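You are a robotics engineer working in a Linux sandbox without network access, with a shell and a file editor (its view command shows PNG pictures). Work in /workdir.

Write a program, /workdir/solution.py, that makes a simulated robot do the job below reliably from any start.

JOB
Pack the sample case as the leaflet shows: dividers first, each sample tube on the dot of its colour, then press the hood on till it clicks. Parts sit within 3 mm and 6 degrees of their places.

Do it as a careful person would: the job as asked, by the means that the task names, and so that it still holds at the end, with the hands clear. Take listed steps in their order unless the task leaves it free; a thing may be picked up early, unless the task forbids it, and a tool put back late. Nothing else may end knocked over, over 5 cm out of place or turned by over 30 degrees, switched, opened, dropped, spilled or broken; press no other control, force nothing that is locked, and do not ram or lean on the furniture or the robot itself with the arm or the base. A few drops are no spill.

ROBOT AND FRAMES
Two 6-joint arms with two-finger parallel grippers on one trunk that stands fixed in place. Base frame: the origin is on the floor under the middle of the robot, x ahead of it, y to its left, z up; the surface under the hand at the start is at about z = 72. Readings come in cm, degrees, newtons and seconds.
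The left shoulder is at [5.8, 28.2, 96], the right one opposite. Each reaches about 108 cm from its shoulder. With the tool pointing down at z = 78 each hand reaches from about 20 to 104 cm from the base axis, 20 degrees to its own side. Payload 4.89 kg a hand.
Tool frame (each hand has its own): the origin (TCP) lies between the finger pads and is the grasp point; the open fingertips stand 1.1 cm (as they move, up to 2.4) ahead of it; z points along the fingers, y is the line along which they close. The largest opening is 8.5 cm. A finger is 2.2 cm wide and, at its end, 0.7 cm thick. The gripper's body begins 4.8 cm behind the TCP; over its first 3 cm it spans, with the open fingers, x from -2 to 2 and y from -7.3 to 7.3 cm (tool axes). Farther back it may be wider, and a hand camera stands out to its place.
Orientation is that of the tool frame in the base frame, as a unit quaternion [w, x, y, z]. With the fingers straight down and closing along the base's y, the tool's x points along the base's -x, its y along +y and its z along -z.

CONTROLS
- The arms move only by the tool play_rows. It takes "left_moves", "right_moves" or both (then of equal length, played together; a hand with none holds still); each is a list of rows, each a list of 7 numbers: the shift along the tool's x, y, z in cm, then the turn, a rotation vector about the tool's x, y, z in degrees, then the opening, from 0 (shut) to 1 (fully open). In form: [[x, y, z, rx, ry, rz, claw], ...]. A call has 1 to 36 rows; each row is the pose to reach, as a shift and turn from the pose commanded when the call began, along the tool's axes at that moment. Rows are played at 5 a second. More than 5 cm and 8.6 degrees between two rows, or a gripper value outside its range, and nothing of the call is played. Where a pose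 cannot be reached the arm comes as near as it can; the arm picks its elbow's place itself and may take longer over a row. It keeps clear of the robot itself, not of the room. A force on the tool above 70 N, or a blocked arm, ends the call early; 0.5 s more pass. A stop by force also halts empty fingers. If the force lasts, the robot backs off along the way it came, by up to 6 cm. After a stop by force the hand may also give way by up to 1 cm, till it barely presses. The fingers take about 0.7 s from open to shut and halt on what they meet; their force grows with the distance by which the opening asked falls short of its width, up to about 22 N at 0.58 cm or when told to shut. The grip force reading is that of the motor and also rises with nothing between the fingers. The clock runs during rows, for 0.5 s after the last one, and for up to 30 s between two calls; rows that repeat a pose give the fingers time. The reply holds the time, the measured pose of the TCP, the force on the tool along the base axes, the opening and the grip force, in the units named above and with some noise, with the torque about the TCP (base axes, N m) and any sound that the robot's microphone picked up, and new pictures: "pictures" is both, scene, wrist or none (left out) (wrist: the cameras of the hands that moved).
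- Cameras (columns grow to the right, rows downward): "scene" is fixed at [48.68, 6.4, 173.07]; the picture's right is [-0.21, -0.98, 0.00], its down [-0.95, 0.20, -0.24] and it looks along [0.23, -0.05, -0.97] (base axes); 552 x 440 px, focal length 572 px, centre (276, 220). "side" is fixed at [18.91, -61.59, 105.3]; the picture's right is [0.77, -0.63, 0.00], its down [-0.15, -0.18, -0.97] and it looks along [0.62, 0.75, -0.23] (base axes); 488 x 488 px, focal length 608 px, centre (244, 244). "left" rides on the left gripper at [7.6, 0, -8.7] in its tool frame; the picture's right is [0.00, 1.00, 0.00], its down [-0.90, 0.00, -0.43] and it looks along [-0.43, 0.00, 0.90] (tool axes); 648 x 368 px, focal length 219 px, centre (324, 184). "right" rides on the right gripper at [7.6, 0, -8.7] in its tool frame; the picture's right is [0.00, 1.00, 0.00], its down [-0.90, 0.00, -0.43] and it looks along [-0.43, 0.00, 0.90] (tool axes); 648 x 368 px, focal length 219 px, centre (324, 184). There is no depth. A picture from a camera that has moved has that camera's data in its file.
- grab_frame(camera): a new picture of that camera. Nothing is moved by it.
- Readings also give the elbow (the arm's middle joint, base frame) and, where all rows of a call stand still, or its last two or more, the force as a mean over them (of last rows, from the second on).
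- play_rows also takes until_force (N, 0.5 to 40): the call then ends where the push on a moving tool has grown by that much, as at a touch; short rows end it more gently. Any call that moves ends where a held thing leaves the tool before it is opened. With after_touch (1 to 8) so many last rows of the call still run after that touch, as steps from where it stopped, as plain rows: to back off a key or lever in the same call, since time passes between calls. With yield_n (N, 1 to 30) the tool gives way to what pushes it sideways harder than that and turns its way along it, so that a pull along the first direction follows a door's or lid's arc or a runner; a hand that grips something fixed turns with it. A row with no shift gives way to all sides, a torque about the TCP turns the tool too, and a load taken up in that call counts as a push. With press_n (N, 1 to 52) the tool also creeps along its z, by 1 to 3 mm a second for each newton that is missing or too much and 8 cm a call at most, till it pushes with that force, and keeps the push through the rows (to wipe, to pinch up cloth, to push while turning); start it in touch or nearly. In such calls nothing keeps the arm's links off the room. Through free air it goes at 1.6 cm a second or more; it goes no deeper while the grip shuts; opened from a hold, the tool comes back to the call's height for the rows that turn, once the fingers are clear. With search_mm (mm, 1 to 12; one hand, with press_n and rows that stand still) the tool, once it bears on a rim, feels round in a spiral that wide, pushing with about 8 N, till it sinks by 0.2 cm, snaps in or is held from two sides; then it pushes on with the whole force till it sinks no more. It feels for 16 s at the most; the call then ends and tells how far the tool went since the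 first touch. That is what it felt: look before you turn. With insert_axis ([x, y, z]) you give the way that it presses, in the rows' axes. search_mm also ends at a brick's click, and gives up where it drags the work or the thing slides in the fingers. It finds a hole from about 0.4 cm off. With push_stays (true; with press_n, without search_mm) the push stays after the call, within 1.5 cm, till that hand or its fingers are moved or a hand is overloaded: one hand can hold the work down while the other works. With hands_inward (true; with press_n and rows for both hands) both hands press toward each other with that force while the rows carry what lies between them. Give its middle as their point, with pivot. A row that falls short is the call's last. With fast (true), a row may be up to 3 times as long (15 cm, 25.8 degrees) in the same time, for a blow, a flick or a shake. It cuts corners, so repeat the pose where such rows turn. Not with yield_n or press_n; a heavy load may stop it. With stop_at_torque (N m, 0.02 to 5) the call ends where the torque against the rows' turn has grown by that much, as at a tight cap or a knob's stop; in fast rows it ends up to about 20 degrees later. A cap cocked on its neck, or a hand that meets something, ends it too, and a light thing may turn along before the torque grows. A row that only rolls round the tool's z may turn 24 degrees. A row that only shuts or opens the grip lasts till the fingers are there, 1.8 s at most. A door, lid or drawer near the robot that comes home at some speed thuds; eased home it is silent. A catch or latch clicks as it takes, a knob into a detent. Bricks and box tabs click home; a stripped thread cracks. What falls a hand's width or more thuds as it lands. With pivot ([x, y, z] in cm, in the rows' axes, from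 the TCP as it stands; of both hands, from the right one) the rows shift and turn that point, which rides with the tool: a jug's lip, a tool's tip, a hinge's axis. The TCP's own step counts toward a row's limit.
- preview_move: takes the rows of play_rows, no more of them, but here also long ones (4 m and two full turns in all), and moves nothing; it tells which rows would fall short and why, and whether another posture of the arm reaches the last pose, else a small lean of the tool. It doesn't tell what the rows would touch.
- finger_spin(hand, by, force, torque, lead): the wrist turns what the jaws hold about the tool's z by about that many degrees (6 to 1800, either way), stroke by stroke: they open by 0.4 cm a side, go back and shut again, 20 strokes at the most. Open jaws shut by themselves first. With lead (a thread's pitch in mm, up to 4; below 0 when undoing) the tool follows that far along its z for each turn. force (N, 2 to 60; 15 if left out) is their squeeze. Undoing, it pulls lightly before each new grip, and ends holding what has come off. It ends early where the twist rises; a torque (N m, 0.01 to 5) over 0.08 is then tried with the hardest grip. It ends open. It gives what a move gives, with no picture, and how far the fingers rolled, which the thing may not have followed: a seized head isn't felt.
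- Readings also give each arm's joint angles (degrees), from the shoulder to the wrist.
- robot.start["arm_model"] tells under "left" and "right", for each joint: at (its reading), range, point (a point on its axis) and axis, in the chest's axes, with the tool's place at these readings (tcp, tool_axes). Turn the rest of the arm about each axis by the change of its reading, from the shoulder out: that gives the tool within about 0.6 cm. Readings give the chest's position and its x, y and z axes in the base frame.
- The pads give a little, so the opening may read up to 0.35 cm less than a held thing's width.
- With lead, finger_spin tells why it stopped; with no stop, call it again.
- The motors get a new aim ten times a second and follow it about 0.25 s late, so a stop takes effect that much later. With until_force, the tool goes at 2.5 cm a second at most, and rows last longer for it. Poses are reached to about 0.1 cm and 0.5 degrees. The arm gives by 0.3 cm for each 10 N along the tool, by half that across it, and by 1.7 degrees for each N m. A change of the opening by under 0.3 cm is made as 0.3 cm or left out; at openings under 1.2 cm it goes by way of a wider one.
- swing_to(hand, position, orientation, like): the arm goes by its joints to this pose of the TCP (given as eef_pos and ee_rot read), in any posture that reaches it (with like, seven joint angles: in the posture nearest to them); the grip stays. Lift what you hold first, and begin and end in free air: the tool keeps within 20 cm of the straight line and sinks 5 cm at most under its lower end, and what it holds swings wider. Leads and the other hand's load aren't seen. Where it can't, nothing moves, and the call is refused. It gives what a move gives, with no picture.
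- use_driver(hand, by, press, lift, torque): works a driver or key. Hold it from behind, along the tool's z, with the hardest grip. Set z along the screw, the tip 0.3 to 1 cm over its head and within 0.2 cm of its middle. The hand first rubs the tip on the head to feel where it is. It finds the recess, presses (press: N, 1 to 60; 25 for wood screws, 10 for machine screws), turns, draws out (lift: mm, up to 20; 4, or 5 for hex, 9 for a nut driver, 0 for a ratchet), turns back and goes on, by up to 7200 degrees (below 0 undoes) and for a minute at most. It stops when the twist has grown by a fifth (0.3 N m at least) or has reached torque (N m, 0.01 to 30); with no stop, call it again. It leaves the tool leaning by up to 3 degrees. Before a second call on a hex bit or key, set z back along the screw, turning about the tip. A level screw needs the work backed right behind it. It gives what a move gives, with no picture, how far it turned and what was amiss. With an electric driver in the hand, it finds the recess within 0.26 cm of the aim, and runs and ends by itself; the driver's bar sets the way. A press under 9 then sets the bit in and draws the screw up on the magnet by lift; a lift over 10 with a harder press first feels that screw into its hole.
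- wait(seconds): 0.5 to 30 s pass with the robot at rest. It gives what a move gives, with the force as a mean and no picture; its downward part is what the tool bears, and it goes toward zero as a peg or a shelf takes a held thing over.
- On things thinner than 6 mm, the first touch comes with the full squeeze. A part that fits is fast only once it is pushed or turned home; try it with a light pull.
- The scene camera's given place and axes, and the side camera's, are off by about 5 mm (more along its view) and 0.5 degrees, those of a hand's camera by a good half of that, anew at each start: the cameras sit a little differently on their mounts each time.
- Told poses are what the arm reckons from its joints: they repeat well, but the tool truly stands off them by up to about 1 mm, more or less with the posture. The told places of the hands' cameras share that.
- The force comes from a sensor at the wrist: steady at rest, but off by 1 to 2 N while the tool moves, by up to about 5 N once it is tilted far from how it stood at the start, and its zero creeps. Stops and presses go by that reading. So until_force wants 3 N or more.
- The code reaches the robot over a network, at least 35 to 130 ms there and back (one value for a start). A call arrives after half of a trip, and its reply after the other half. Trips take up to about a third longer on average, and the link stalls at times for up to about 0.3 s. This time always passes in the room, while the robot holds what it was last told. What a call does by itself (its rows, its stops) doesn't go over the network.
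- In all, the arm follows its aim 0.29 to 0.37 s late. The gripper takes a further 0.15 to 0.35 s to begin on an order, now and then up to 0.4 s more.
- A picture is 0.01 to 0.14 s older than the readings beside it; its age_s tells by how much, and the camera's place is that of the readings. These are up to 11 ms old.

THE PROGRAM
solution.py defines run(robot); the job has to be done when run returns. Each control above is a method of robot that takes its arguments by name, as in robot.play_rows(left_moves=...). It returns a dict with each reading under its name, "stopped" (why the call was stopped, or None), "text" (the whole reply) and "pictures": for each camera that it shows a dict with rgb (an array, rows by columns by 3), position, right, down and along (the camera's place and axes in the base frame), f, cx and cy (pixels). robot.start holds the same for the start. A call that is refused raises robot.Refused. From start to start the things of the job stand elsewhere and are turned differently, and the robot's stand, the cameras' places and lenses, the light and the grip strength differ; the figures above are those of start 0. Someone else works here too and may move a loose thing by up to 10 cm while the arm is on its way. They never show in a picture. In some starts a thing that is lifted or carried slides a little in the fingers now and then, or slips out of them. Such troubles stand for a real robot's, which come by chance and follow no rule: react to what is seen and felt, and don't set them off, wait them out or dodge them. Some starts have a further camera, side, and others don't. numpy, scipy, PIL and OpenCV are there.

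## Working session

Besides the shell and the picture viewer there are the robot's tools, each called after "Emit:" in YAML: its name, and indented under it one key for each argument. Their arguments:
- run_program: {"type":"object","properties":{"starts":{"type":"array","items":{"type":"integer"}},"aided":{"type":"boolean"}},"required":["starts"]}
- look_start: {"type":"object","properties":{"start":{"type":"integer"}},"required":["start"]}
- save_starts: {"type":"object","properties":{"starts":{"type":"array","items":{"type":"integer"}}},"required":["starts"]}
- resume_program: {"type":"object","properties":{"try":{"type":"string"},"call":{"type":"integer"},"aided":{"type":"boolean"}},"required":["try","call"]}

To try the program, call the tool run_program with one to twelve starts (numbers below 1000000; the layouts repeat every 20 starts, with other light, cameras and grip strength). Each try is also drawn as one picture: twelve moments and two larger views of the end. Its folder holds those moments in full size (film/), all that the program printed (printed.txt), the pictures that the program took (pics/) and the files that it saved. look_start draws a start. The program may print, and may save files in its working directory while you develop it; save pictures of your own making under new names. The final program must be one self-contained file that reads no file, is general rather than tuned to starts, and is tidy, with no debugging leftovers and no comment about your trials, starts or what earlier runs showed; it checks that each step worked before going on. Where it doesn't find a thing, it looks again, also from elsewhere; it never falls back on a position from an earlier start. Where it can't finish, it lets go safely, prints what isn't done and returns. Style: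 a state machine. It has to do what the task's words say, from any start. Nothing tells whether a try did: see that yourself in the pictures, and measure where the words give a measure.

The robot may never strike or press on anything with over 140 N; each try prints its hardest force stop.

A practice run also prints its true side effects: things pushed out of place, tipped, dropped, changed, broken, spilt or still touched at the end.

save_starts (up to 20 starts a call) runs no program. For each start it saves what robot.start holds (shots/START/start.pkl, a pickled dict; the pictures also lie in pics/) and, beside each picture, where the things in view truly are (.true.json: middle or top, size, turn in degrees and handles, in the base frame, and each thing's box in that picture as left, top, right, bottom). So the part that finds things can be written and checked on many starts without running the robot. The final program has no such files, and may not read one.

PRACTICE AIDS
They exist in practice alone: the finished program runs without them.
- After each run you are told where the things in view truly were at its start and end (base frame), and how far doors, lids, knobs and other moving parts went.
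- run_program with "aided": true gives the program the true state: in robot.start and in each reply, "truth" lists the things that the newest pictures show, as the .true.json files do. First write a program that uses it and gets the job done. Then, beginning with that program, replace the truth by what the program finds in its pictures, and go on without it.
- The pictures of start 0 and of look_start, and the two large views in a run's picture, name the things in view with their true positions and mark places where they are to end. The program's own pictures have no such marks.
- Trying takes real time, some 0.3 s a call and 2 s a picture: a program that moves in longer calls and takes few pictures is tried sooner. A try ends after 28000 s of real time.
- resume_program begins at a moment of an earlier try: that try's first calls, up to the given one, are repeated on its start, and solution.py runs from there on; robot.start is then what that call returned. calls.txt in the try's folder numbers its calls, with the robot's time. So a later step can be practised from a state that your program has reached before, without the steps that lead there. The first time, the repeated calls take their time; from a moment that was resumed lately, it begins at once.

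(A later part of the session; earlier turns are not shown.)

View /workdir/tmp/a.png

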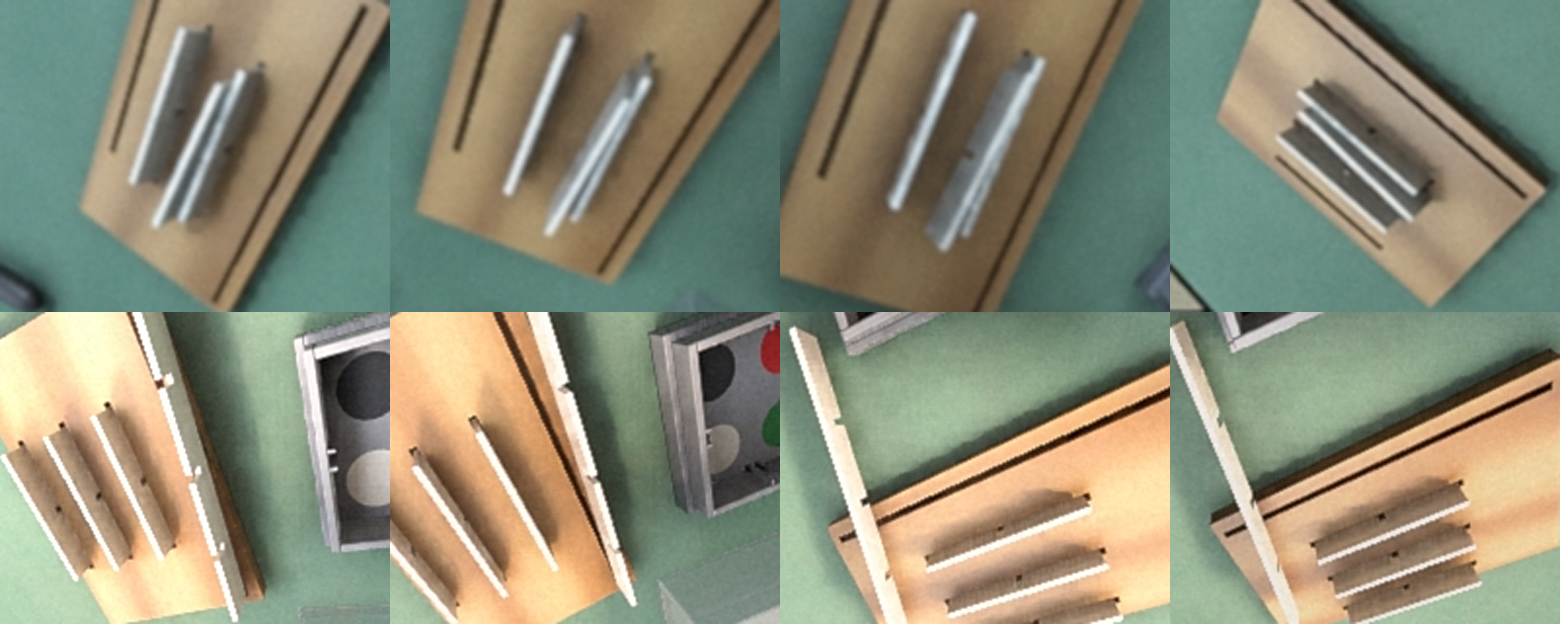

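```bash
cd /workdir && wc -l src/*.py && cat src/p0_head.py src/p1_shapes.py
```

```text
  118 src/harness.py
   97 src/p0_head.py
  245 src/p1_shapes.py
  304 src/p2_vision.py
  190 src/p3_hands.py
  167 src/p4_parts.py
  286 src/p5_world.py
  432 src/p6_job.py
 1839 total
"""Pack the sample case: dividers, each tube on the dot of its colour, then the hood.

The things are found with the two hand cameras by fitting their shapes to the pictures.
A state machine takes them in the leaflet's order and checks each one before it goes on.
Lengths are in cm, angles in degrees, forces in N; a pose is a 4 x 4 matrix.
"""
import itertools
from enum import Enum, auto
from functools import cached_property
from typing import NamedTuple

import cv2
import numpy as np
from numpy.linalg import inv, norm
from scipy.ndimage import gaussian_filter1d
from scipy.spatial.transform import Rotation

TABLE = 72.0
UP = np.array([0.0, 0.0, 1.0])


# ---------------------------------------------------------------- poses

def move(x=0.0, y=0.0, z=0.0):
    pose = np.eye(4)
    pose[:3, 3] = x, y, z
    return pose


def turn(axis, degrees):
    pose = np.eye(4)
    pose[:3, :3] = Rotation.from_euler(axis, degrees, degrees=True).as_matrix()
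    return pose


def flat(x, y, yaw, z=TABLE):
    return move(x, y, z) @ turn('z', yaw)


def step(values):
    """The pose of a shift and a rotation vector (six values), or the poses of many."""
    values = np.asarray(values, float)
    pose = np.tile(np.eye(4), values.shape[:-1] + (1, 1))
    pose[..., :3, :3] = Rotation.from_rotvec(values[..., 3:], degrees=True).as_matrix()
    pose[..., :3, 3] = values[..., :3]
    return pose


def between(first, second):
    """The shift and rotation vector that lead from one pose to another, in the first one's axes."""
    change = inv(first) @ second
    return np.r_[change[:3, 3], Rotation.from_matrix(change[:3, :3]).as_rotvec(degrees=True)]


def apply(pose, points):
    return np.asarray(points, float) @ pose[:3, :3].T + pose[:3, 3]


def place(pose):
    return pose[:3, 3]


def placed(pose, point):
    """The same orientation at another place."""
    return move(*(np.asarray(point) - place(pose))) @ pose


def nearest(poses, pose):
    """Of several poses, the one that is turned least against a given one."""
    return max(poses, key=lambda other: (other[:3, :3] * pose[:3, :3]).sum())


def bearing(vector):
    return np.degrees(np.arctan2(vector[1], vector[0]))


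def tilt(pose):
    return np.degrees(np.arccos(np.clip(pose[2, 2], -1, 1)))


def wrap(angle, period=360):
    return (angle + period / 2) % period - period / 2


def unit(vectors):
    return vectors / (norm(vectors, axis=-1, keepdims=True) + 1e-12)


def grid(*axes):
    return np.array(list(itertools.product(*axes)), float)


def circle(count):
    angles = np.arange(count) * 2 * np.pi / count
    return np.c_[np.cos(angles), np.sin(angles), np.zeros(count)]


# ---------------------------------------------------------------- shapes

CORNERS = grid((-1, 1), (-1, 1), (-1, 1))


class Block:
    """A box, for what hides things and for what the hands must stay clear of."""

    def __init__(self, pose, half):
        self.pose, self.half = pose, np.asarray(half, float)

    @classmethod
    def spanning(cls, xs, ys, zs):
        ends = np.sort([xs, ys, zs], axis=1)
        return cls(move(*ends.mean(1)), np.diff(ends)[:, 0] / 2)

    def at(self, pose):
        return Block(pose @ self.pose, self.half)

    def corners(self):
        return apply(self.pose, CORNERS * self.half)

    def core(self):
        """Some points well inside."""
        return apply(self.pose, grid(*[(-0.7, 0, 0.7)] * 3) * np.maximum(self.half - 0.3, 0))

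    def contains(self, points):
        return (abs(apply(inv(self.pose), points)) < self.half + 0.07).all(1)

    def hides(self, points, eye):
        back = inv(self.pose)
        start = apply(back, points)
        way = unit(apply(back, eye) - start) + 1e-9
        sides = np.stack([(-self.half - start) / way, (self.half - start) / way])
        enter, leave = sides.min(0).max(1), sides.max(0).min(1)
        return leave > np.maximum(enter, 0) + 0.12

    def gap(self, other):
        """The room between two boxes along the best separating axis; below 0 they overlap."""
        mine, theirs = self.pose[:3, :3].T, other.pose[:3, :3].T
        across = np.cross(mine[:, None], theirs[None]).reshape(9, 3)
        axes = np.vstack([mine, theirs, unit(across[norm(across, axis=1) > 0.05])])
        reach = abs(axes @ mine.T) @ self.half + abs(axes @ theirs.T) @ other.half
        return (abs(axes @ (place(other.pose) - place(self.pose))) - reach).max()


class Shape:
    """A thing's edges, its painted spots and its bulk, in its own frame (origin at its foot).

    An edge point has the normals of the two faces that meet there, and a sign: 1 where the
    first face looks lighter than what lies beyond the edge, 0 where that isn't known.
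    A spot with a negative weight lies beside the thing and should not have the paint.
    """

    def __init__(self):
        self.edges = np.zeros((0, 10))
        self.spots = []
        self.blocks = []
        self.flanks = []
        self.opaque = True

    def edges_from(self, eye):
        """The edges, with the outlines that the round parts have from that point."""
        edges = [self.edges]
        distance = np.hypot(*eye[:2])
        for radius, low, high in self.flanks:
            if distance > 2.5 * radius:
                for s in (-1, 1):
                    side = turn('z', bearing(eye) + s * np.degrees(np.arccos(radius / distance)))[:3, 0]
                    face = unit(np.cross(UP, side)) * -s
                    edges += [[*(radius * side + z * UP), *face, *side, 0] for z in np.arange(low, high, 0.25)]
        return np.vstack(edges)

    def edge(self, points, face, side, sign=0):
        columns = np.broadcast_arrays(np.atleast_2d(points), face, side)
        self.edges = np.vstack([self.edges, np.c_[(*columns, np.full(len(columns[0]), sign))]])

    def line(self, first, last, face, side, sign=0, spacing=0.4):
        count = max(3, int(norm(np.subtract(last, first)) / spacing))
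        self.edge(np.linspace(first, last, count), face, side, sign)

    def frame(self, x, y, z, face=1, side=1, sign=0, trim=0.3):
        """A level rectangle; face -1 is an underside, side -1 an opening."""
        for s in (-1, 1):
            self.line((trim - x, s * y, z), (x - trim, s * y, z), face * UP, (0, s * side, 0), sign)
            self.line((s * x, trim - y, z), (s * x, y - trim, z), face * UP, (s * side, 0, 0), sign)

    def ring(self, centre, radius, count, face=1):
        self.edge(circle(count) * radius + centre, face * UP, circle(count))

    def paint(self, name, points, weight):
        self.spots.append((name, np.atleast_2d(points).astype(float), weight))

    def box(self, xs, ys, zs):
        self.blocks.append(Block.spanning(xs, ys, zs))

    def barrel(self, radius, zs):
        for angle in range(0, 180, 45):
            piece = Block.spanning((-0.93 * radius, 0.93 * radius), (-0.38 * radius, 0.38 * radius), zs)
            self.blocks.append(piece.at(turn('z', angle)))

    def include(self, other, pose, weight=1.0):
        """Take in the paint and the bulk of a thing that sits in this one."""
        self.spots += [(name, apply(pose, points), weight * w) for name, points, w in other.spots if w > 0]
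        self.blocks += [block.at(pose) for block in other.blocks]


PITCH = 4.2
FLOOR = 0.5
RIM = 3.1
LEDGE = 1.6
DOTS = {colour: ((i % 4 - 1.5) * PITCH, (0.5 - i // 4) * PITCH) for i, colour in enumerate(
    ('black', 'red', 'yellow', 'blue', 'white', 'green', 'orange', 'purple'))}
LONG, SHORT, THICK, HIGH, NOTCH = 8.2, 4.0, 0.15, 2.5, 0.2
CROSSINGS = (-PITCH, 0, PITCH)
RACK_TOP = 1.2
RACK_SLOTS = (4.5, 1.5, -1.5, -4.5)
TUBE_RADIUS, KNOB_RADIUS, CAP_FOOT, CAP_TOP, KNOB_TOP = 1.79, 0.8, 4.52, 5.16, 6.55
HOOD_HALF, HOOD_TOP, HANDLE_HALF, HANDLE_TOP = (9.0, 4.8), 6.4, (3.5, 0.6), 8.2


def case_shape(covered=()):
    """The empty case, without the dots of the colours that are covered."""
    shape = Shape()
    shape.frame(8.64, 4.44, RIM, sign=1)
    shape.frame(8.26, 4.06, RIM, side=-1, sign=1)
    shape.frame(9.05, 4.85, LEDGE, sign=1)
    for s in (-1, 1):
        shape.box((-8.64, 8.64), (s * 4.06, s * 4.44), (0, RIM))
        shape.box((s * 8.26, s * 8.64), (-4.44, 4.44), (0, RIM))
    shape.box((-9.05, 9.05), (-4.85, 4.85), (0, FLOOR))
    for colour, (x, y) in DOTS.items():
        if colour not in covered:
            shape.ring((x, y, FLOOR + 0.03), 1.385, 24)
            shape.paint('soot' if colour == 'black' else colour, circle(4) * 0.75 + (x, y, FLOOR), 1)
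    shape.paint('mat', grid((-7, -2.5, 2.5, 7), (-4.1, 0, 4.1), [2.5]), -2)
    shape.paint('mat', np.vstack([grid((-7, 0, 7), (-5.8, 5.8), [1.5]), grid((-10, 10), (-3, 3), [1.5])]), 1)
    return shape


def divider_shape(half):
    """A divider that stands in a slot, so that only its top can be relied on."""
    shape = Shape()
    ends = [-half, *(x + s * NOTCH for x in CROSSINGS for s in (-1, 1) if half == LONG), half]
    for first, last in zip(ends[::2], ends[1::2]):
        for s in (-1, 1):
            shape.line((first + 0.2, s * THICK, HIGH), (last - 0.2, s * THICK, HIGH), UP, (0, s, 0), 1, 0.3)
        for x, s in ((first, -1), (last, 1)):
            shape.edge(grid([x], np.linspace(-0.05, 0.05, 4), [HIGH]), UP, (s, 0, 0), 1)
    shape.box((-half, half), (-THICK, THICK), (0, HIGH))
    shape.paint('white', grid(np.linspace(0.3 - half, half - 0.3, 8), [0], [HIGH - 0.05]), 1)
    shape.paint('white', grid((-half - 0.4, half + 0.4), [0], [HIGH]), -0.3)
    return shape


def plate_shape(half):
    """A divider that is free all round. The long one is notched at its top, a short one at its foot."""
    shape = Shape()
    shape.edges = divider_shape(half).edges * ([1] * 9 + [0])
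    notches, zs = (CROSSINGS, (1.45, 2.3)) if half == LONG else ([0], (0.2, 1.05))
    for s in (-1, 1):
        face, y = (0, s, 0), s * THICK
        shape.line((0.2 - half, y, 0), (half - 0.2, y, 0), face, -UP, 0, 0.3)
        for end in (-1, 1):
            shape.line((end * half, y, 0.2), (end * half, y, HIGH - 0.2), face, (end, 0, 0), 0, 0.15)
            for x in notches:
                shape.line((x - end * NOTCH, y, zs[0]), (x - end * NOTCH, y, zs[1]), face, (end, 0, 0), 0, 0.15)
    shape.box((-half, half), (-THICK, THICK), (0, HIGH))
    along = np.linspace(0.4 - half, half - 0.4, 6)
    shape.paint('white', grid(along, [0], (0.4, HIGH / 2, HIGH - 0.4)), 2)
    shape.paint('white', np.vstack([grid(along, [0], (-0.6, HIGH + 0.6)),
                                    grid((-half - 0.6, half + 0.6), [0], (0.5, 1.0, 1.5, 2.0))]), -1)
    return shape


def rack_shape():
    shape = Shape()
    shape.frame(8.8, 5.5, RACK_TOP)
    shape.box((-8.8, 8.8), (-5.5, 5.5), (0, RACK_TOP))
    shape.paint('wood', grid((-8.2, -6, 6, 8.2), (-4.9, -3, 0, 3), [RACK_TOP]), 3)
    shape.paint('wood', np.vstack([grid((-7, 0, 7), (-6.3, 6.3), [RACK_TOP]),
                                   grid((-9.6, 9.6), (-4, 0, 4), [RACK_TOP])]), -2)
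    return shape


def tube_shape(colour, upright):
    shape = Shape()
    shape.ring(0 * UP, TUBE_RADIUS, 24, face=-1)
    shape.ring(CAP_FOOT * UP, TUBE_RADIUS, 36, face=-1)
    shape.ring(CAP_TOP * UP, TUBE_RADIUS, 36)
    shape.ring(KNOB_TOP * UP, KNOB_RADIUS, 20)
    shape.flanks = [(TUBE_RADIUS, 0.4, CAP_TOP - 0.1), (KNOB_RADIUS, CAP_TOP + 0.2, KNOB_TOP - 0.15)]
    shape.barrel(TUBE_RADIUS, (0, CAP_TOP))
    shape.barrel(KNOB_RADIUS, (CAP_TOP, KNOB_TOP))
    if upright:
        shape.paint(colour, np.vstack([circle(10) * 1.45 + (0, 0, 4.85), circle(4) * 0.45 + (0, 0, 6.1)]), 1)
        shape.paint(colour, circle(12) * 2.4 + (0, 0, 5.0), -0.7)
    else:
        upper, beads = circle(18)[6:13], grid([0], (-0.9, 0, 0.9), (0.8, 2.0, 3.2))
        shape.paint(colour, np.vstack([upper * 1.7 + (0, 0, 4.9), upper[1::2] * 0.6 + (0, 0, 5.7),
                                       upper[1::2] * 0.6 + (0, 0, 6.25)]), 1)
        shape.paint(colour, beads, 0.3)
        shape.paint('mat', beads, -0.5)
        shape.paint(colour, np.vstack([grid([0], (-2.5, 2.5), (1, 3, 4.85)), grid([0], (-1.5, 1.5), (6.2, 6.7)),
                                       grid([0], (-0.5, 0.5), (-1.3, 7.5))]), -0.9)
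    return shape


def hood_shape():
    """The hood; its edges are rounded, so its outline lies a little within its bulk."""
    shape = Shape()
    (x, y), (u, v) = HOOD_HALF, HANDLE_HALF
    shape.frame(x - 0.06, y - 0.05, HOOD_TOP - 0.3, trim=0.6)
    shape.frame(u - 0.05, v - 0.03, HANDLE_TOP - 0.2, trim=0.25)
    shape.opaque = False
    shape.box((-x, x), (-y, y), (0, HOOD_TOP))
    shape.box((-u, u), (-v, v), (HOOD_TOP, HANDLE_TOP))
    shape.paint('haze', grid((-8.3, -6, -2, 2, 6, 8.3), (-4.1, -2, 2, 4.1), [HOOD_TOP]), 1)
    shape.paint('haze', np.vstack([grid((-7, -2.5, 2.5, 7), (-5.7, 5.7), [HOOD_TOP]),
                                   grid((-9.9, 9.9), (-3, 0, 3), [HOOD_TOP])]), -0.7)
    return shape


def fingertip(gap):
    """How far the fingertips stand ahead of the TCP: the fingers swing on links."""
    return np.sqrt(5.715 ** 2 - (gap / 2 - 0.48) ** 2) - 3.29


def finger_blocks(gap):
    """The fingers with their links, and the palm, in the tool frame."""
    tip, y = fingertip(gap), gap / 2
    blocks = [Block.spanning((-2, 2), (-4.3, 4.3), (-8, -4.8))]
    for s in (-1, 1):
        blocks += [Block.spanning((-1.1, 1.1), (s * y, s * (y + 0.75)), (tip - 3.8, tip)),
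                   Block.spanning((-0.9, 0.9), (s * y, s * (y + 1.45)), (tip - 4.0, tip - 1.2)),
                   Block.spanning((-1.5, 1.5), (s * y, s * (y + 2.3)), (tip - 5.8, tip - 4.0)),
                   Block.spanning((-1.5, 1.5), (s * y, s * (y + 3.2)), (-8, tip - 5.0))]
    return blocks


WRIST = [Block.spanning((-4.2, 4.2), (-4.2, 4.2), (-18, -8)),
         Block.spanning((-6, 6), (-6, 6), (-30, -18)),
         Block.spanning((3, 10), (-2, 2), (-13, -7))]
```

```bash
cd /workdir && cat src/p2_vision.py
```

```text
# ---------------------------------------------------------------- pictures

# Hue, range of saturation, tolerance and range of lightness, all against the green mat.
PAINTS = {
    'red': (-24, 0.6, 1.8, 0.05, -3, 3),
    'orange': (-57, 0.62, 1.8, 0.04, -3, 3),
    'yellow': (-81, 0.62, 1.8, 0.04, -3, 3),
    'green': (-172, 0.43, 1.0, 0.04, -3, 3),
    'blue': (117, 0.58, 1.4, 0.03, -3, 3),
    'purple': (51, 0.36, 0.9, 0.04, -3, 3),
    'black': (124, 0.2, 0.42, 0.03, -3, -0.05),
    'soot': (114, 0.03, 0.2, 0.06, -3, -0.3),
    'white': (-50, 0.0, 0.08, 0.06, 0.1, 3),
    'grey': (118, 0.03, 0.1, 0.045, -0.9, 0.4),
    'haze': (150, 0.06, 0.11, 0.035, 0.05, 1.0),
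    'wood': (-60, 0.27, 0.55, 0.04, -1, 3),
    'mat': (180, 0.2, 0.26, 0.025, -3, 3),
}
MAT_GREEN = 0.22
RANDOM = np.random.default_rng(0)


class View:
    """A hand camera's picture. `mount` is the camera's error of place, filled in by calibration."""

    def __init__(self, picture, mount, blocks=()):
        self.picture, self.rgb = picture, picture['rgb']
        self.told = move(*picture['position'])
        self.told[:3, :3] = np.transpose([picture['right'], picture['down'], picture['along']])
        self.focus = picture['f']
        self.centre = np.array([picture['cx'], picture['cy']]) - 0.5
        self.mount, self.blocks = mount, blocks
        self.maps = {}

    def without(self, blocks):
        """The same picture with some things blotted out."""
        return View(self.picture, self.mount, [*self.blocks, *(Block(block.pose, block.half + 0.15) for block in blocks)])

    def camera(self):
        return self.told @ step(self.mount)

    def project(self, points, camera=None):
        local = apply(inv(self.camera() if camera is None else camera), points)
        return local[..., :2] / np.maximum(local[..., 2:], 0.5) * self.focus + self.centre

    def lookup(self, layer, pixels):
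        u = np.clip(pixels[..., 0] + 0.5, 0, layer.shape[1] - 1).astype(np.intp)
        v = np.clip(pixels[..., 1] + 0.5, 0, layer.shape[0] - 1).astype(np.intp)
        return layer[v, u]

    @cached_property
    def clear(self):
        """Where the picture isn't blotted out, as by the grippers."""
        mask = np.zeros(self.rgb.shape[:2], np.uint8)
        mask[3:-3, 3:-3] = 1
        for block in self.blocks:
            corners = np.clip(self.project(block.corners()), -1e4, 1e4).round().astype(np.int32)
            cv2.fillConvexPoly(mask, cv2.convexHull(corners), 0)
        return mask > 0

    @cached_property
    def tones(self):
        """Lightness and two colour differences, balanced on the mat."""
        r, g, b = cv2.split(np.log(cv2.GaussianBlur(self.rgb.astype(np.float32), (0, 0), 0.7) + 10))
        tones = np.dstack([(r + g + b) / 3, r - g, b - (r + g) / 2])
        sample = tones[::3, ::3][self.clear[::3, ::3]]
        counts, reds, blues = np.histogram2d(*sample[:, 1:].T, bins=(30, 40), range=((-0.8, -0.1), (-0.45, 0.5)))
        i, j = np.unravel_index(cv2.GaussianBlur(counts, (0, 0), 1.5).argmax(), counts.shape)
        mat = np.array([0, reds[i], blues[j]])
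        for _ in range(2):
            mat = np.median(sample[np.argsort(norm(sample[:, 1:] - mat[1:], axis=1))[:len(sample) // 5]], axis=0)
        return tones - (mat + (0, MAT_GREEN, 0)).astype(np.float32)

    def paint(self, name):
        """How well each pixel matches a paint, from 0 to 1."""
        if name not in self.maps:
            hue, weak, strong, tolerance, dark, light = PAINTS[name]
            cos, sin = float(np.cos(np.radians(hue))), float(np.sin(np.radians(hue)))
            level, a, b = cv2.split(self.tones)
            along, across = a * cos + b * sin, b * cos - a * sin
            nearest = np.clip(along, weak, strong)
            off = ((along - nearest) ** 2 + across ** 2) / (tolerance + 0.11 * nearest) ** 2
            off += ((level - np.clip(level, dark, light)) / 0.15) ** 2
            self.maps[name] = np.where(self.clear, np.exp(-off / 2), 0)
        return self.maps[name]

    @cached_property
    def channels(self):
        """Red, green, blue and their least, which tells white and grey from colours."""
        return np.dstack([self.rgb, self.rgb.min(2)]).astype(np.float32)

    @cached_property
    def slopes(self):
        smooth = np.log(cv2.GaussianBlur(self.channels, (0, 0), 1.1) + 20)
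        return np.stack(np.gradient(smooth, axis=(1, 0)), axis=-1)

    def outline(self, shape, pose, others=()):
        """The edge points in sight: the points, their pixels, their outward normals and signs."""
        eye = apply(inv(pose), place(self.camera()))
        points, face, side, sign = np.split(shape.edges_from(eye), [3, 6, 9], axis=1)
        sight = unit(eye - points)
        front, flank = (face * sight).sum(1), (side * sight).sum(1)
        pixels = self.project(apply(pose, points))
        along = self.project(apply(pose, points + 0.05 * np.cross(face, side))) - pixels
        normals = unit(along[:, ::-1] * (1, -1))
        outward = self.project(apply(pose, points + 0.05 * side)) - pixels
        normals *= np.sign((normals * outward).sum(1))[:, None]
        seen = (np.maximum(front, flank) > 0.03) & (norm(along, axis=1) > 0.06)
        for offset in (-1.5, 1.5):
            seen &= self.lookup(self.clear, pixels + offset * normals)
        for block in shape.blocks * shape.opaque + [block.at(inv(pose)) for block in others]:
            seen[seen] = ~block.hides(points[seen], eye)
        return points[seen], pixels[seen], normals[seen], (sign[:, 0] * (front > 0.2))[seen]

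    def trace(self, pixels, normals, signs, reach):
        """Look across each edge point for the step in the picture: how far off, and how strong."""
        offsets = np.arange(-reach - 2, reach + 2.01, 0.25)
        profile = 0
        for aside in (-0.8, 0, 0.8):
            start = pixels + aside * normals[:, ::-1] * (1, -1)
            at = (start[:, None] + offsets[:, None] * normals[:, None]).astype(np.float32)
            profile = profile + cv2.remap(self.channels, at, None, cv2.INTER_CUBIC) / 3
        slope = 4 * gaussian_filter1d(profile, 2.4, axis=1, order=1)
        strength = np.where(signs[:, None] > 0, -slope[..., 3], norm(slope[..., :3], axis=2) / 1.7)
        strength /= profile[..., :3].mean((1, 2))[:, None] + 30
        before, here, after = strength[:, 7:-9], strength[:, 8:-8], strength[:, 9:-7]
        peaks = np.where((here >= before) & (here > after), here, 0)
        pick = np.arange(len(pixels)), (peaks * np.exp(-(offsets[8:-8] / reach) ** 2)).argmax(1)
        fine = 0.5 * (before - after)[pick] / np.minimum((before - 2 * here + after)[pick], -1e-9)
        return offsets[8:-8][pick[1]] + 0.25 * np.clip(fine, -1, 1), peaks[pick]


def paint_match(shape, poses, views):
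    """How well the shape's spots match the pictures at each of the poses; 1 is a full match."""
    points = np.vstack([points for _, points, _ in shape.spots])
    points = np.c_[points, np.ones(len(points))].T.astype(np.float32)
    parts = np.cumsum([0] + [len(points) for _, points, _ in shape.spots])
    weights = np.concatenate([np.full(len(points), weight / len(points)) for _, points, weight in shape.spots])
    on, beside = np.maximum(weights, 0), np.maximum(-weights, 0)
    scores = []
    for batch in np.array_split(poses, 1 + len(poses) // 4000):
        score, seen = 0, 0
        for view in views:
            local = (inv(view.camera())[:3] @ batch).astype(np.float32) @ points
            pixels = local[:, :2] * (view.focus / np.maximum(local[:, 2:], 0.5))
            pixels = pixels.transpose(0, 2, 1) + view.centre.astype(np.float32)
            for (name, _, weight), first, last in zip(shape.spots, parts, parts[1:]):
                score = score + weight * view.lookup(view.paint(name), pixels[:, first:last]).mean(1)
            clear = view.lookup(view.clear, pixels)
            share = clear @ on / on.sum()
            score, seen = score - 0.3 * share * (~clear @ beside), seen + share
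        scores.append(score / on.sum() / (0.8 * np.maximum(seen, 1) + 0.2 * len(views)))
    return np.concatenate(scores)


def edge_match(outlines, poses, views):
    score, count = 0, 20
    for view, (points, _, normals, signs) in zip(views, outlines):
        spots = points @ poses[:, :3, :3].transpose(0, 2, 1) + poses[:, None, :3, 3]
        slopes = view.lookup(view.slopes, view.project(spots))
        slope = slopes[..., 0] * normals[:, :1] + slopes[..., 1] * normals[:, 1:]
        strength = np.where(signs > 0, -slope[..., 3], norm(slope[..., :3], axis=2) / 1.7)
        score = score + (strength / (abs(strength) + 0.05)).sum(1)
        count += len(points)
    return score / count


def climb(shape, pose, views, spread, others=(), rounds=(1, 0.7, 0.45, 0.25, 0.15)):
    """Improve a rough pose by trying many around it."""
    for shrink in rounds:
        outlines = [view.outline(shape, pose, others) for view in views]
        outlines = [[values[::2] for values in outline] for outline in outlines]
        tries = RANDOM.normal(size=(220, 6)) * spread * shrink
        tries[0] = 0
        poses = pose @ step(tries)
        scores = paint_match(shape, poses, views) + 1.5 * edge_match(outlines, poses, views)
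        pose = pose @ step(tries[np.argsort(-scores)[:4]].mean(0))
    return pose


def edge_marks(shape, pose, views, reach, others=()):
    """For each view, the shape's points, where their edges lie in the picture, and weighted normals."""
    marks = []
    for view in views:
        points, pixels, normals, signs = view.outline(shape, pose, others)
        if len(points):
            offset, strength = view.trace(pixels, normals, signs, reach)
            weight = np.sqrt(np.clip((strength - 0.012) / 0.06, 0, 1))
            marks.append((view, points, pixels + offset[:, None] * normals, normals * weight[:, None]))
    return marks


def agreement(shape, pose, views, others=()):
    """The share of the shape's edges that the pictures bear out, each picture given a little slack."""
    agree, count = 0, 0
    slack = grid(*[np.linspace(-1.2, 1.2, 7)] * 2)
    for view in views:
        points, pixels, normals, signs = view.outline(shape, pose, others)
        if len(points):
            offset, strength = view.trace(pixels, normals, signs, 2.5)
            agree += ((abs(offset - slack @ normals.T) < 0.8) & (strength > 0.015)).sum(1).max()
            count += len(points)
    return agree / max(count, 30)


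def misfit(marks, pose, cameras):
    """How many pixels each of the shape's points lies beside its edge in the picture."""
    return np.concatenate([((view.project(apply(pose, points), camera) - pixels) * normals).sum(1)
                           for (view, points, pixels, normals), camera in zip(marks, cameras)] + [[]])


def solve(errors_at, values, softness, pull, rounds=4):
    """Least squares that discounts errors beyond `softness` and pulls the values toward zero."""
    units = np.eye(len(values))
    for _ in range(rounds):
        errors = errors_at(values)
        slopes = np.array([errors_at(values + 1e-3 * axis) - errors for axis in units]) / 1e-3
        weighted = slopes / (1 + (errors / softness) ** 2)
        values = values - np.linalg.solve(weighted @ slopes.T + pull * units, weighted @ errors + pull * values)
    return values


def fit(shape, pose, views, spread, others=()):
    """Lay the shape's edges on those in the pictures; `spread` tells how freely it may shift and turn."""
    scale = np.diag(spread)[np.flatnonzero(spread)]
    values = np.zeros(len(scale))
    for reach, softness in ((3, 1.5), (2, 0.6), (1.5, 0.4)):
        marks = edge_marks(shape, pose @ step(values @ scale), views, reach, others)
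        cameras = [view.camera() for view, *_ in marks]
        values = solve(lambda v: misfit(marks, pose @ step(v @ scale), cameras), values, softness, 1.0)
    return pose @ step(values @ scale)


class Sighting:
    """A pose of a thing, with how well its edges and its paint agree with the pictures."""

    def __init__(self, shape, pose, views, spread, others=()):
        self.shape, self.pose = shape, fit(shape, pose, views, spread, others)
        self.edges = agreement(shape, self.pose, views, others)
        self.paint = paint_match(shape, self.pose[None], views)[0]
        self.score = self.edges + self.paint


def search(shape, seeds, views, spread, others=(), count=3, sieves=None):
    """The sightings of a shape near the seed poses that best match the views (or the sieves), the best first."""
    scores = paint_match(shape, seeds, sieves or views)
    middle = np.mean([points.mean(0) for _, points, weight in shape.spots if weight > 0], axis=0)
    places = seeds[:, :3, :3] @ middle + seeds[:, :3, 3]
    least, found = 0.55 * scores.max(), []
    while len(found) < count and scores.max() >= max(least, 0.05):
        best = scores.argmax()
        pose = climb(shape, seeds[best], views, spread, others)
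        found.append(Sighting(shape, pose, views, spread, others))
        alike = (seeds[:, :3, :3] * seeds[best, :3, :3]).sum((1, 2)) > 2.6
        scores[(norm(places - places[best], axis=1) < 1.8) & alike] = -1
    return sorted(found, key=lambda sighting: -sighting.score)


def seeds_around(centre, radius, spacing, yaws, z=TABLE):
    """Level poses on a grid around a point."""
    ticks = np.arange(-(radius // spacing), radius // spacing + 1) * spacing
    spots = np.stack(np.meshgrid(ticks, ticks), axis=-1).reshape(-1, 2)
    spots = spots[norm(spots, axis=1) <= radius] + centre[:2]
    poses = np.repeat(np.array([flat(0, 0, yaw, z) for yaw in yaws], np.float32), len(spots), axis=0)
    poses[:, :2, 3] = np.tile(spots, (len(yaws), 1))
    return poses


def painted_points(paint, views, centre, radius, count=900):
    """The points over the table, around a centre, that have a paint in all the pictures."""
    spots = seeds_around(centre, radius, 0.5, [0])[:, :3, 3]
    points = np.vstack([spots + height * UP for height in np.arange(0.15, 12, 0.6)])
    match, seen = 0, 0
    for view in views:
        pixels = view.project(points)
        match = match + view.lookup(cv2.GaussianBlur(view.paint(paint), (0, 0), 1.5), pixels)
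        seen = seen + view.lookup(view.clear, pixels)
    scores = match / np.maximum(seen + 0.3, 2.3)
    best = np.argsort(-scores)[:count]
    return points[best[scores[best] >= 0.55 * scores.max()]]


def calibrate(shape, poses, views):
    """Find a camera's error of place from pictures of one thing, given its seeming pose in each.

    Gives the thing's true pose and the share of its edges that agree in the worst picture.
    """
    mount = views[0].mount
    scale = np.array([0.5, 0.5, 0.5, 0.6, 0.6, 0.6])
    start = flat(*place(poses[0])[:2], bearing(poses[0][:, 0]))
    values = np.r_[mount / scale, np.zeros(4)]

    def thing(v):
        return start @ step([v[6], v[7], 0.1 * v[8], 0, 0, 3 * v[9]])

    for softness in (2.0, 0.4, 0.25):
        marks = [mark for pose, view in zip(poses, views) for mark in edge_marks(shape, pose, [view], 1.5)]
        values = solve(lambda v: misfit(marks, thing(v), [view.told @ step(v[:6] * scale) for view, *_ in marks]),
                       values, softness, 0.5, rounds=8)
        mount[:] = values[:6] * scale
        poses = [thing(values)] * len(views)
    return poses[0], min(agreement(shape, poses[0], [view]) for view in views)
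```

```bash
cd /workdir && cat src/p3_hands.py src/p4_parts.py
```

```text
# ---------------------------------------------------------------- hands

FULL_OPENING = 8.5
CLEAR_HEIGHT = TABLE + 9.5
DOWN = np.diag([-1.0, 1.0, -1.0, 1.0])
LENS = (7.6, 0.0, -8.7)


class Trouble(Exception):
    """A step did not work as it should."""


def hand_blocks(tool, gap):
    return [block.at(tool) for block in finger_blocks(gap) + WRIST]


def lowest(blocks):
    return min(block.corners()[:, 2].min() for block in blocks)


def room(blocks, others):
    """The least gap between two sets of boxes, where they are near each other."""
    gaps = [one.gap(other) for one in blocks for other in others
            if norm(place(one.pose) - place(other.pose)) < norm(one.half) + norm(other.half) + 3]
    return min(gaps + [3.0])


def raised(pose, height):
    return move(z=height) @ pose


class Posture(NamedTuple):
    stretch: float    # from the shoulder to the end of the forearm
    bottom: float     # the height of that end's underside
    roll: float       # of the wrist
    aside: float      # how far the tool points out of the arm's plane


class Rig:
    """The robot with its two hands and its latest readings."""

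    def __init__(self, robot):
        self.robot, self.reply = robot, robot.start
        self.hands = [Hand(self, 'left', 1), Hand(self, 'right', -1)]
        self.hands[0].other, self.hands[1].other = self.hands[::-1]
        self.clicked = False

    def play(self, **arguments):
        try:
            self.reply = self.robot.play_rows(**arguments)
        except self.robot.Refused as refusal:
            raise Trouble(f'a move was refused: {refusal}') from refusal
        self.clicked |= any(sound in self.reply['text'] for sound in ('snap', 'click'))
        return self.reply


class Hand:
    def __init__(self, rig, name, side):
        self.rig, self.name, self.side = rig, name, side
        self.other = None
        self.mount = np.zeros(6)
        self.aim, self.opening = self.pose, min(self.gap, FULL_OPENING)
        self.home = flat(44, 50 * side, 0, TABLE + 28) @ DOWN
        self.base = np.add(rig.reply['chest position'], rig.reply['arm_model'][name]['point'][0])

    def read(self, key):
        return self.rig.reply[f'{self.name}_{key}']

    @property
    def pose(self):
        w, x, y, z = self.read('ee_rot')
        pose = move(*self.read('eef_pos'))
        pose[:3, :3] = Rotation.from_quat([x, y, z, w]).as_matrix()
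        return pose

    @property
    def gap(self):
        return max(self.read('finger_gap'), 0.0)

    def holds(self, width):
        return self.opening == 0 and 0.55 * width < self.gap < min(1.5 * width, width + 0.3)

    def posture(self, tool):
        """How the arm stands when the tool is at a pose."""
        wrist = apply(tool, (0, 0, -24.2)) - self.base
        radius = max(np.hypot(*wrist[:2]), 14.0)
        heading = np.radians(bearing(wrist)) + self.side * np.arcsin(13.4 / radius)
        ahead = np.array([np.cos(heading), np.sin(heading), 0])
        across = np.array([-ahead[1], ahead[0], 0])
        link = unit(np.cross(tool[:3, 2], across))
        joint = wrist - 10 * link
        roll = np.degrees(np.arctan2(link @ tool[:3, 1], -link @ tool[:3, 0]))
        return Posture(np.hypot(joint @ ahead, joint[2]), self.base[2] + joint[2] - 6.3, roll,
                       np.degrees(np.arcsin(across @ tool[:3, 2])))

    def effort(self, tool):
        """How awkward a pose is for this arm; infinite where it is out of reach or the forearm comes low."""
        stretch, bottom, roll, aside = self.posture(tool)
        if not 24 < stretch < 80.3 or bottom < CLEAR_HEIGHT or abs(roll) > 160 or abs(aside) > 68:
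            return np.inf
        return (max(stretch - 72, 0) / 6) ** 2 + (roll / 90) ** 2 + (max(-self.side * tool[1, 3], 0) / 20) ** 2

    def follow(self, poses, **options):
        """Move through some poses, a row each. Tells whether a touch ended the move."""
        rows = [[*between(self.aim, pose).tolist(), self.opening / FULL_OPENING] for pose in poses]
        stopped = self.rig.play(**{f'{self.name}_moves': rows}, **options)['stopped']
        error = between(poses[-1], self.pose)
        astray = norm(error[:3]) > 1.0 or norm(error[3:]) > 4
        if stopped or astray or 'press_n' in options:
            self.aim = self.pose
        elif np.any(np.abs(rows)[:, :6] > 1e-6):
            self.aim = poses[-1] @ step(0.3 * error)
        if stopped and 'held thing' in stopped:
            raise Trouble('it slipped out of the fingers')
        if stopped and 'blocked' in stopped or (stopped or astray) and not {'until_force', 'press_n'} & set(options):
            raise Trouble(f'the {self.name} hand did not get there: {stopped}')
        return bool(stopped or astray)

    def go(self, target=None, opening=None, pace=4.0, hold=0, **options):
        """Move straight to a pose, `pace` cm a row, and stay there for `hold` rows."""
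        self.opening = self.opening if opening is None else opening
        way = np.zeros(6) if target is None else between(self.aim, target)
        count = int(np.clip(np.ceil(max(norm(way[:3]) / pace, norm(way[3:]) / 8)), 1, 36 - hold))
        shares = np.minimum(np.arange(1, count + hold + 1) / count, 1)
        return self.follow(self.aim @ step(shares[:, None] * way), **options)

    def feel(self, target, force=4.0, pace=0.5, **options):
        """Move slowly to a pose; tells whether something was met on the way."""
        return self.go(target, pace=pace, until_force=force, **options)

    def jiggle(self, directions, width):
        """Bear down lightly and slide to and fro, so that a part that has caught on an edge drops in."""
        shifts = [share * width * way for way in directions for share in (0.5, 1, 1, 0, -1, -1, -0.5, 0)]
        self.follow([move(*shift) @ raised(self.aim, -0.1) for shift in shifts])

    def push(self, force):
        self.go(hold=7, press_n=force, insert_axis=(-self.aim[2, :3]).tolist())

    def grip(self, opening):
        self.go(opening=opening, hold=3)

    def rise(self, load=(), pace=2.0):
        """Go straight up till the hand and its load are above everything on the table."""
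        missing = CLEAR_HEIGHT - lowest(hand_blocks(self.aim, self.gap) + [block.at(self.aim) for block in load])
        if missing > 0.6:
            self.go(raised(self.aim, missing), pace=pace)

    def travel(self, target, opening=None, pace=4.0, **options):
        """Move through free air, turning the wrist the way that keeps it within its range."""
        first, last = self.posture(self.aim).roll, self.posture(target).roll
        if abs(last - first) > 90:
            start, end = self.aim @ turn('z', -first), target @ turn('z', -last)
            self.go(start @ step(between(start, end) / 2) @ turn('z', (first + last) / 2), opening, pace)
        self.go(target, opening, pace, **options)

    def park(self):
        if norm(between(self.aim, self.home)) > 2:
            self.rise()
            self.travel(self.home)

    def take_turn(self):
        """Have the other hand make room, and get clear of the table."""
        self.other.park()
        self.rise()

    def view(self, picture):
        return View(picture, self.mount, [block.at(self.pose) for block in finger_blocks(self.gap)]
                    + hand_blocks(self.other.pose, self.other.gap))

    def look(self, target=None, opening=None, pace=4.0):
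        """A picture from a pose, taken at rest."""
        if target is None:
            return self.view(self.rig.robot.grab_frame(camera=self.name)['pictures'][self.name])
        self.travel(target, opening, pace, hold=2, pictures='wrist')
        return self.view(self.rig.reply['pictures'][self.name])

    def viewpoint(self, point, distance, yaw=0.0, pitch=0.0, roll=0.0):
        """A pose within reach from which the camera sees a point clear of the fingers."""
        outward = flat(*point[:2], bearing(np.subtract(point, self.base)), point[2])
        stand = DOWN @ turn('yx', (pitch, roll)) @ move(0.22 * distance - LENS[0], 0, -distance - LENS[2])
        for leans, share in itertools.product((range(0, 26, 5), range(30, 56, 5), (-10, -20, -30)), (1, 0.6, 0.3, 0)):
            for lean in leans:
                tool = outward @ turn('y', -lean) @ turn('z', share * yaw - 10 * self.side) @ stand
                tool = raised(tool, max(CLEAR_HEIGHT - lowest(hand_blocks(tool, FULL_OPENING)), 0))
                stretch, _, twist, _ = self.posture(tool)
                if stretch < 78 and abs(twist) < 140 and self.side * tool[1, 3] > -32 and self.effort(tool) < np.inf:
                    return tool
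        raise Trouble(f'the {self.name} hand finds no place to look from')


# ---------------------------------------------------------------- parts

LEVEL = np.array([0.5, 0.5, 0, 0, 0, 4.0])
UNCALIBRATED = np.array([0.5, 0.5, 0.6, 0.7, 0.7, 4.0])


class Grip(NamedTuple):
    """A way to hold a part, in the part's frame."""
    pose: np.ndarray      # of the tool
    away: np.ndarray      # the direction that the hand comes from
    width: float          # between the pads
    opening: float        # to come with
    cost: float
    final: bool           # whether the part can go into the case like this

    @classmethod
    def at(cls, spot, lean, width, opening, cost=0.0, final=True):
        """Down the spot's z with the fingertips at its origin, closing along its y and leaning about that line."""
        slope = np.sin(np.radians(lean))
        tips = spot @ move(-1.2 * slope, 0, 1.1 * abs(slope)) @ DOWN @ turn('y', lean)
        pose = tips @ move(z=-fingertip(width))
        return cls(pose, spot[:3, 2] if abs(lean) < 40 else -pose[:3, 2], width, opening, cost, final)

    def tool(self, pose, distance=0.0):
        """The tool's pose for a part at a pose, while it is still some way off."""
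        return pose @ move(*distance * self.away) @ self.pose

    def slide(self):
        """How freely the part can shift and turn between the pads, in its own axes."""
        closing = abs(self.pose[:3, 1]) > 0.7
        return np.r_[np.where(closing, 0.06, 0.25), np.where(closing, 2.5, 0.7)]


class Part:
    """A thing to pack. `seat` is its place in the case's frame, `pose` where it was last seen.

    It has one shape for when it stands as it should, and one for when it is held or has fallen.
    """

    def __init__(self, name, seat, standing, loose):
        self.name, self.seat = name, seat
        self.shape, self.standing, self.loose = standing, standing, loose
        self.pose = None
        self.packed = self.inspected = False
        self.misses = []     # where it seemed to be, but wasn't at a closer look
        self.fumbles = []    # the tool's poses at which it could not be taken

    def seats(self, case):
        """The poses in which the part is rightly in the case."""
        return [case @ self.seat @ turn('z', yaw) for yaw in self.twins]

    def sits_in(self, case):
        error = between(nearest(self.seats(case), self.pose), self.pose)
        return norm(error[:3]) < 0.35 and norm(error[3:] * (1, 1, self.play[5] > 0)) < 5

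    def middle(self, pose=None):
        return apply(self.pose if pose is None else pose, self.height / 2 * UP)

    def convinces(self, sighting, doubt=0.0):
        return sighting.edges > self.least[0] * (1 - doubt / 3) and sighting.paint > self.least[1] * (1 - doubt)

    def blocks(self):
        return [] if self.pose is None else [block.at(self.pose) for block in self.shape.blocks]

    def lookalikes(self, pose):
        """The poses that are easily taken for this one."""
        return [pose]


class Divider(Part):
    height, twins = HIGH, (0, 180)
    entry = hover = RIM - FLOOR
    slack, least = 0.25, (0.67, 0.2)
    play = np.array([0.3, 0.15, 0.25, 3, 3, 2])
    tumble = np.array([0.5, 0.4, 0.4, 12, 5, 5])
    paint, heart, stray = 'white', (0, 0, HIGH / 2), 13
    rests = [np.eye(4), move(z=HIGH) @ turn('x', 180), move(0, HIGH / 2, THICK) @ turn('x', 90)]

    def __init__(self, name, half, seat):
        super().__init__(name, seat, divider_shape(half), plate_shape(half))
        self.half = half

    def attitudes(self):
        return [turn('xyz', angles) for angles in grid(range(-60, 91, 30), range(-24, 25, 12), range(0, 180, 9))]

    def lookalikes(self, pose):
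        return [pose, pose @ move(z=HIGH) @ turn('x', 180)]

    def grips(self):
        """By its faces, beside where another one will cross it. One that has fallen, also by its edges or its ends."""
        offsets, aside = ((0, 6.2), (4.6, 6.8)) if self.half == LONG else ((2.05,), (1.4, 2.9))
        grips = [Grip.at(move(x, 0, 1.0), lean, 2 * THICK, 1.8, 4.0 * (x > PITCH))
                 for x in offsets for lean in (0, -12, 12, -24, 24)]
        grips += [Grip.at(move(x, 0, z), 0, 2 * THICK, opening, 5.0)
                  for x in offsets for z, opening in ((1.6, 2.4), (2.0, 1.4))]
        face = move(0, -THICK, HIGH / 2) @ turn('x', -90)
        for yaw in (0, 180):
            grips += [Grip.at(move(s * x) @ face @ turn('z', yaw), lean, HIGH, opening, cost, False)
                      for x in aside for s in (-1, 1) for lean in (0, -25, 25) for opening, cost in ((3.4, 20), (3.0, 21.5))]
            grips += [Grip.at(move(x, 0, z) @ turn('y', 180) @ turn('z', yaw), lean, 2 * THICK, 1.8, cost, False)
                      for x in aside for lean in (-35, 35) for z, cost in ((1.5, 20), (0.7, 24))]
            if self.half == SHORT:
                grips += [Grip.at(face @ turn('z', yaw + 90), 0, 2 * SHORT, FULL_OPENING, 24, False)]
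        return grips


class Tube(Part):
    height, twins = KNOB_TOP, range(0, 360, 15)
    entry, hover = RIM - FLOOR, KNOB_TOP
    slack, least = 0.4, (0.6, 0.3)
    play = np.array([0.4, 0.4, 0.2, 1.5, 1.5, 0])
    tumble = np.array([0.5, 0.5, 0.4, 7, 7, 0])
    heart, stray = (0, 0, 5.3), 24
    rests = [move(-KNOB_TOP / 2, 0, TUBE_RADIUS) @ turn('y', 90)]

    def __init__(self, colour):
        super().__init__(f'{colour} tube', move(*DOTS[colour], FLOOR), tube_shape(colour, True), tube_shape(colour, False))
        self.paint = colour

    def attitudes(self):
        return [turn('yz', (slope, yaw)) for slope in range(0, 181, 15)
                for yaw in np.linspace(0, 360, 1 + int(24 * np.sin(np.radians(slope))), endpoint=False)]

    def lookalikes(self, pose):
        return [pose @ move(z=shift) for shift in (0, -0.6, 0.6)]

    def grips(self):
        """By its knob. One that lies, by its body, or slantwise by its knob where the body is hemmed in."""
        knob = move(z=CAP_TOP + 0.2)
        grips = [Grip.at(knob, lean, 2 * KNOB_RADIUS, 3.4, (lean / 30) ** 2) for lean in range(0, -33, -8)]
        grips += [Grip.at(knob, lean, 2 * KNOB_RADIUS, 3.0, 24) for lean in (-45, -55, -65)]
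        return grips + [Grip.at(move(-0.7, 0, z) @ turn('y', 90) @ turn('z', yaw), lean, 2 * TUBE_RADIUS, opening, cost, False)
                        for z, opening, cost in ((2.3, 5.0, 20), (2.3, 4.3, 21), (1.4, 4.3, 22))
                        for yaw in (0, 180) for lean in (-35, 0, 35)]


class Hood(Part):
    height, twins = HANDLE_TOP, (0, 180)
    entry, hover = RIM - LEDGE, FLOOR + KNOB_TOP - LEDGE
    slack, least = 0.55, (0.58, -9)
    play = np.array([0.5, 0.5, 0.1, 0.3, 0.3, 3])
    tumble = np.array([0.6, 0.6, 0.6, 6, 5, 5])
    paint, heart, stray = 'grey', (0, 0, 7.4), 20
    rests = []

    def __init__(self):
        super().__init__('hood', move(z=LEDGE), hood_shape(), hood_shape())

    def attitudes(self):
        return [turn('xyz', angles) for angles in grid(range(-36, 37, 12), range(-20, 21, 10), range(0, 180, 10))]

    def grips(self):
        """The handle is taken by its sides; by its ends only where the arm must lean that way to reach it."""
        spot = move(z=HOOD_TOP + 0.2)
        return ([Grip.at(spot, lean, 2 * HANDLE_HALF[1], 4.0) for lean in range(-30, 31, 10)]
                + [Grip.at(spot @ turn('z', 90), lean, 2 * HANDLE_HALF[0], 8.4, 5.0) for lean in range(-32, 1, 8)])


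def packing_list():
    """The parts in the leaflet's order."""
    parts = [Divider('long divider', LONG, move(z=FLOOR))]
    parts += [Divider(f'{name} short divider', SHORT, flat(x, 0, 90, FLOOR))
              for name, x in zip(('first', 'second', 'third'), CROSSINGS)]
    parts += [Tube(colour) for colour in ('black', 'red', 'yellow', 'blue', 'purple', 'orange', 'green', 'white')]
    return parts + [Hood()]
```

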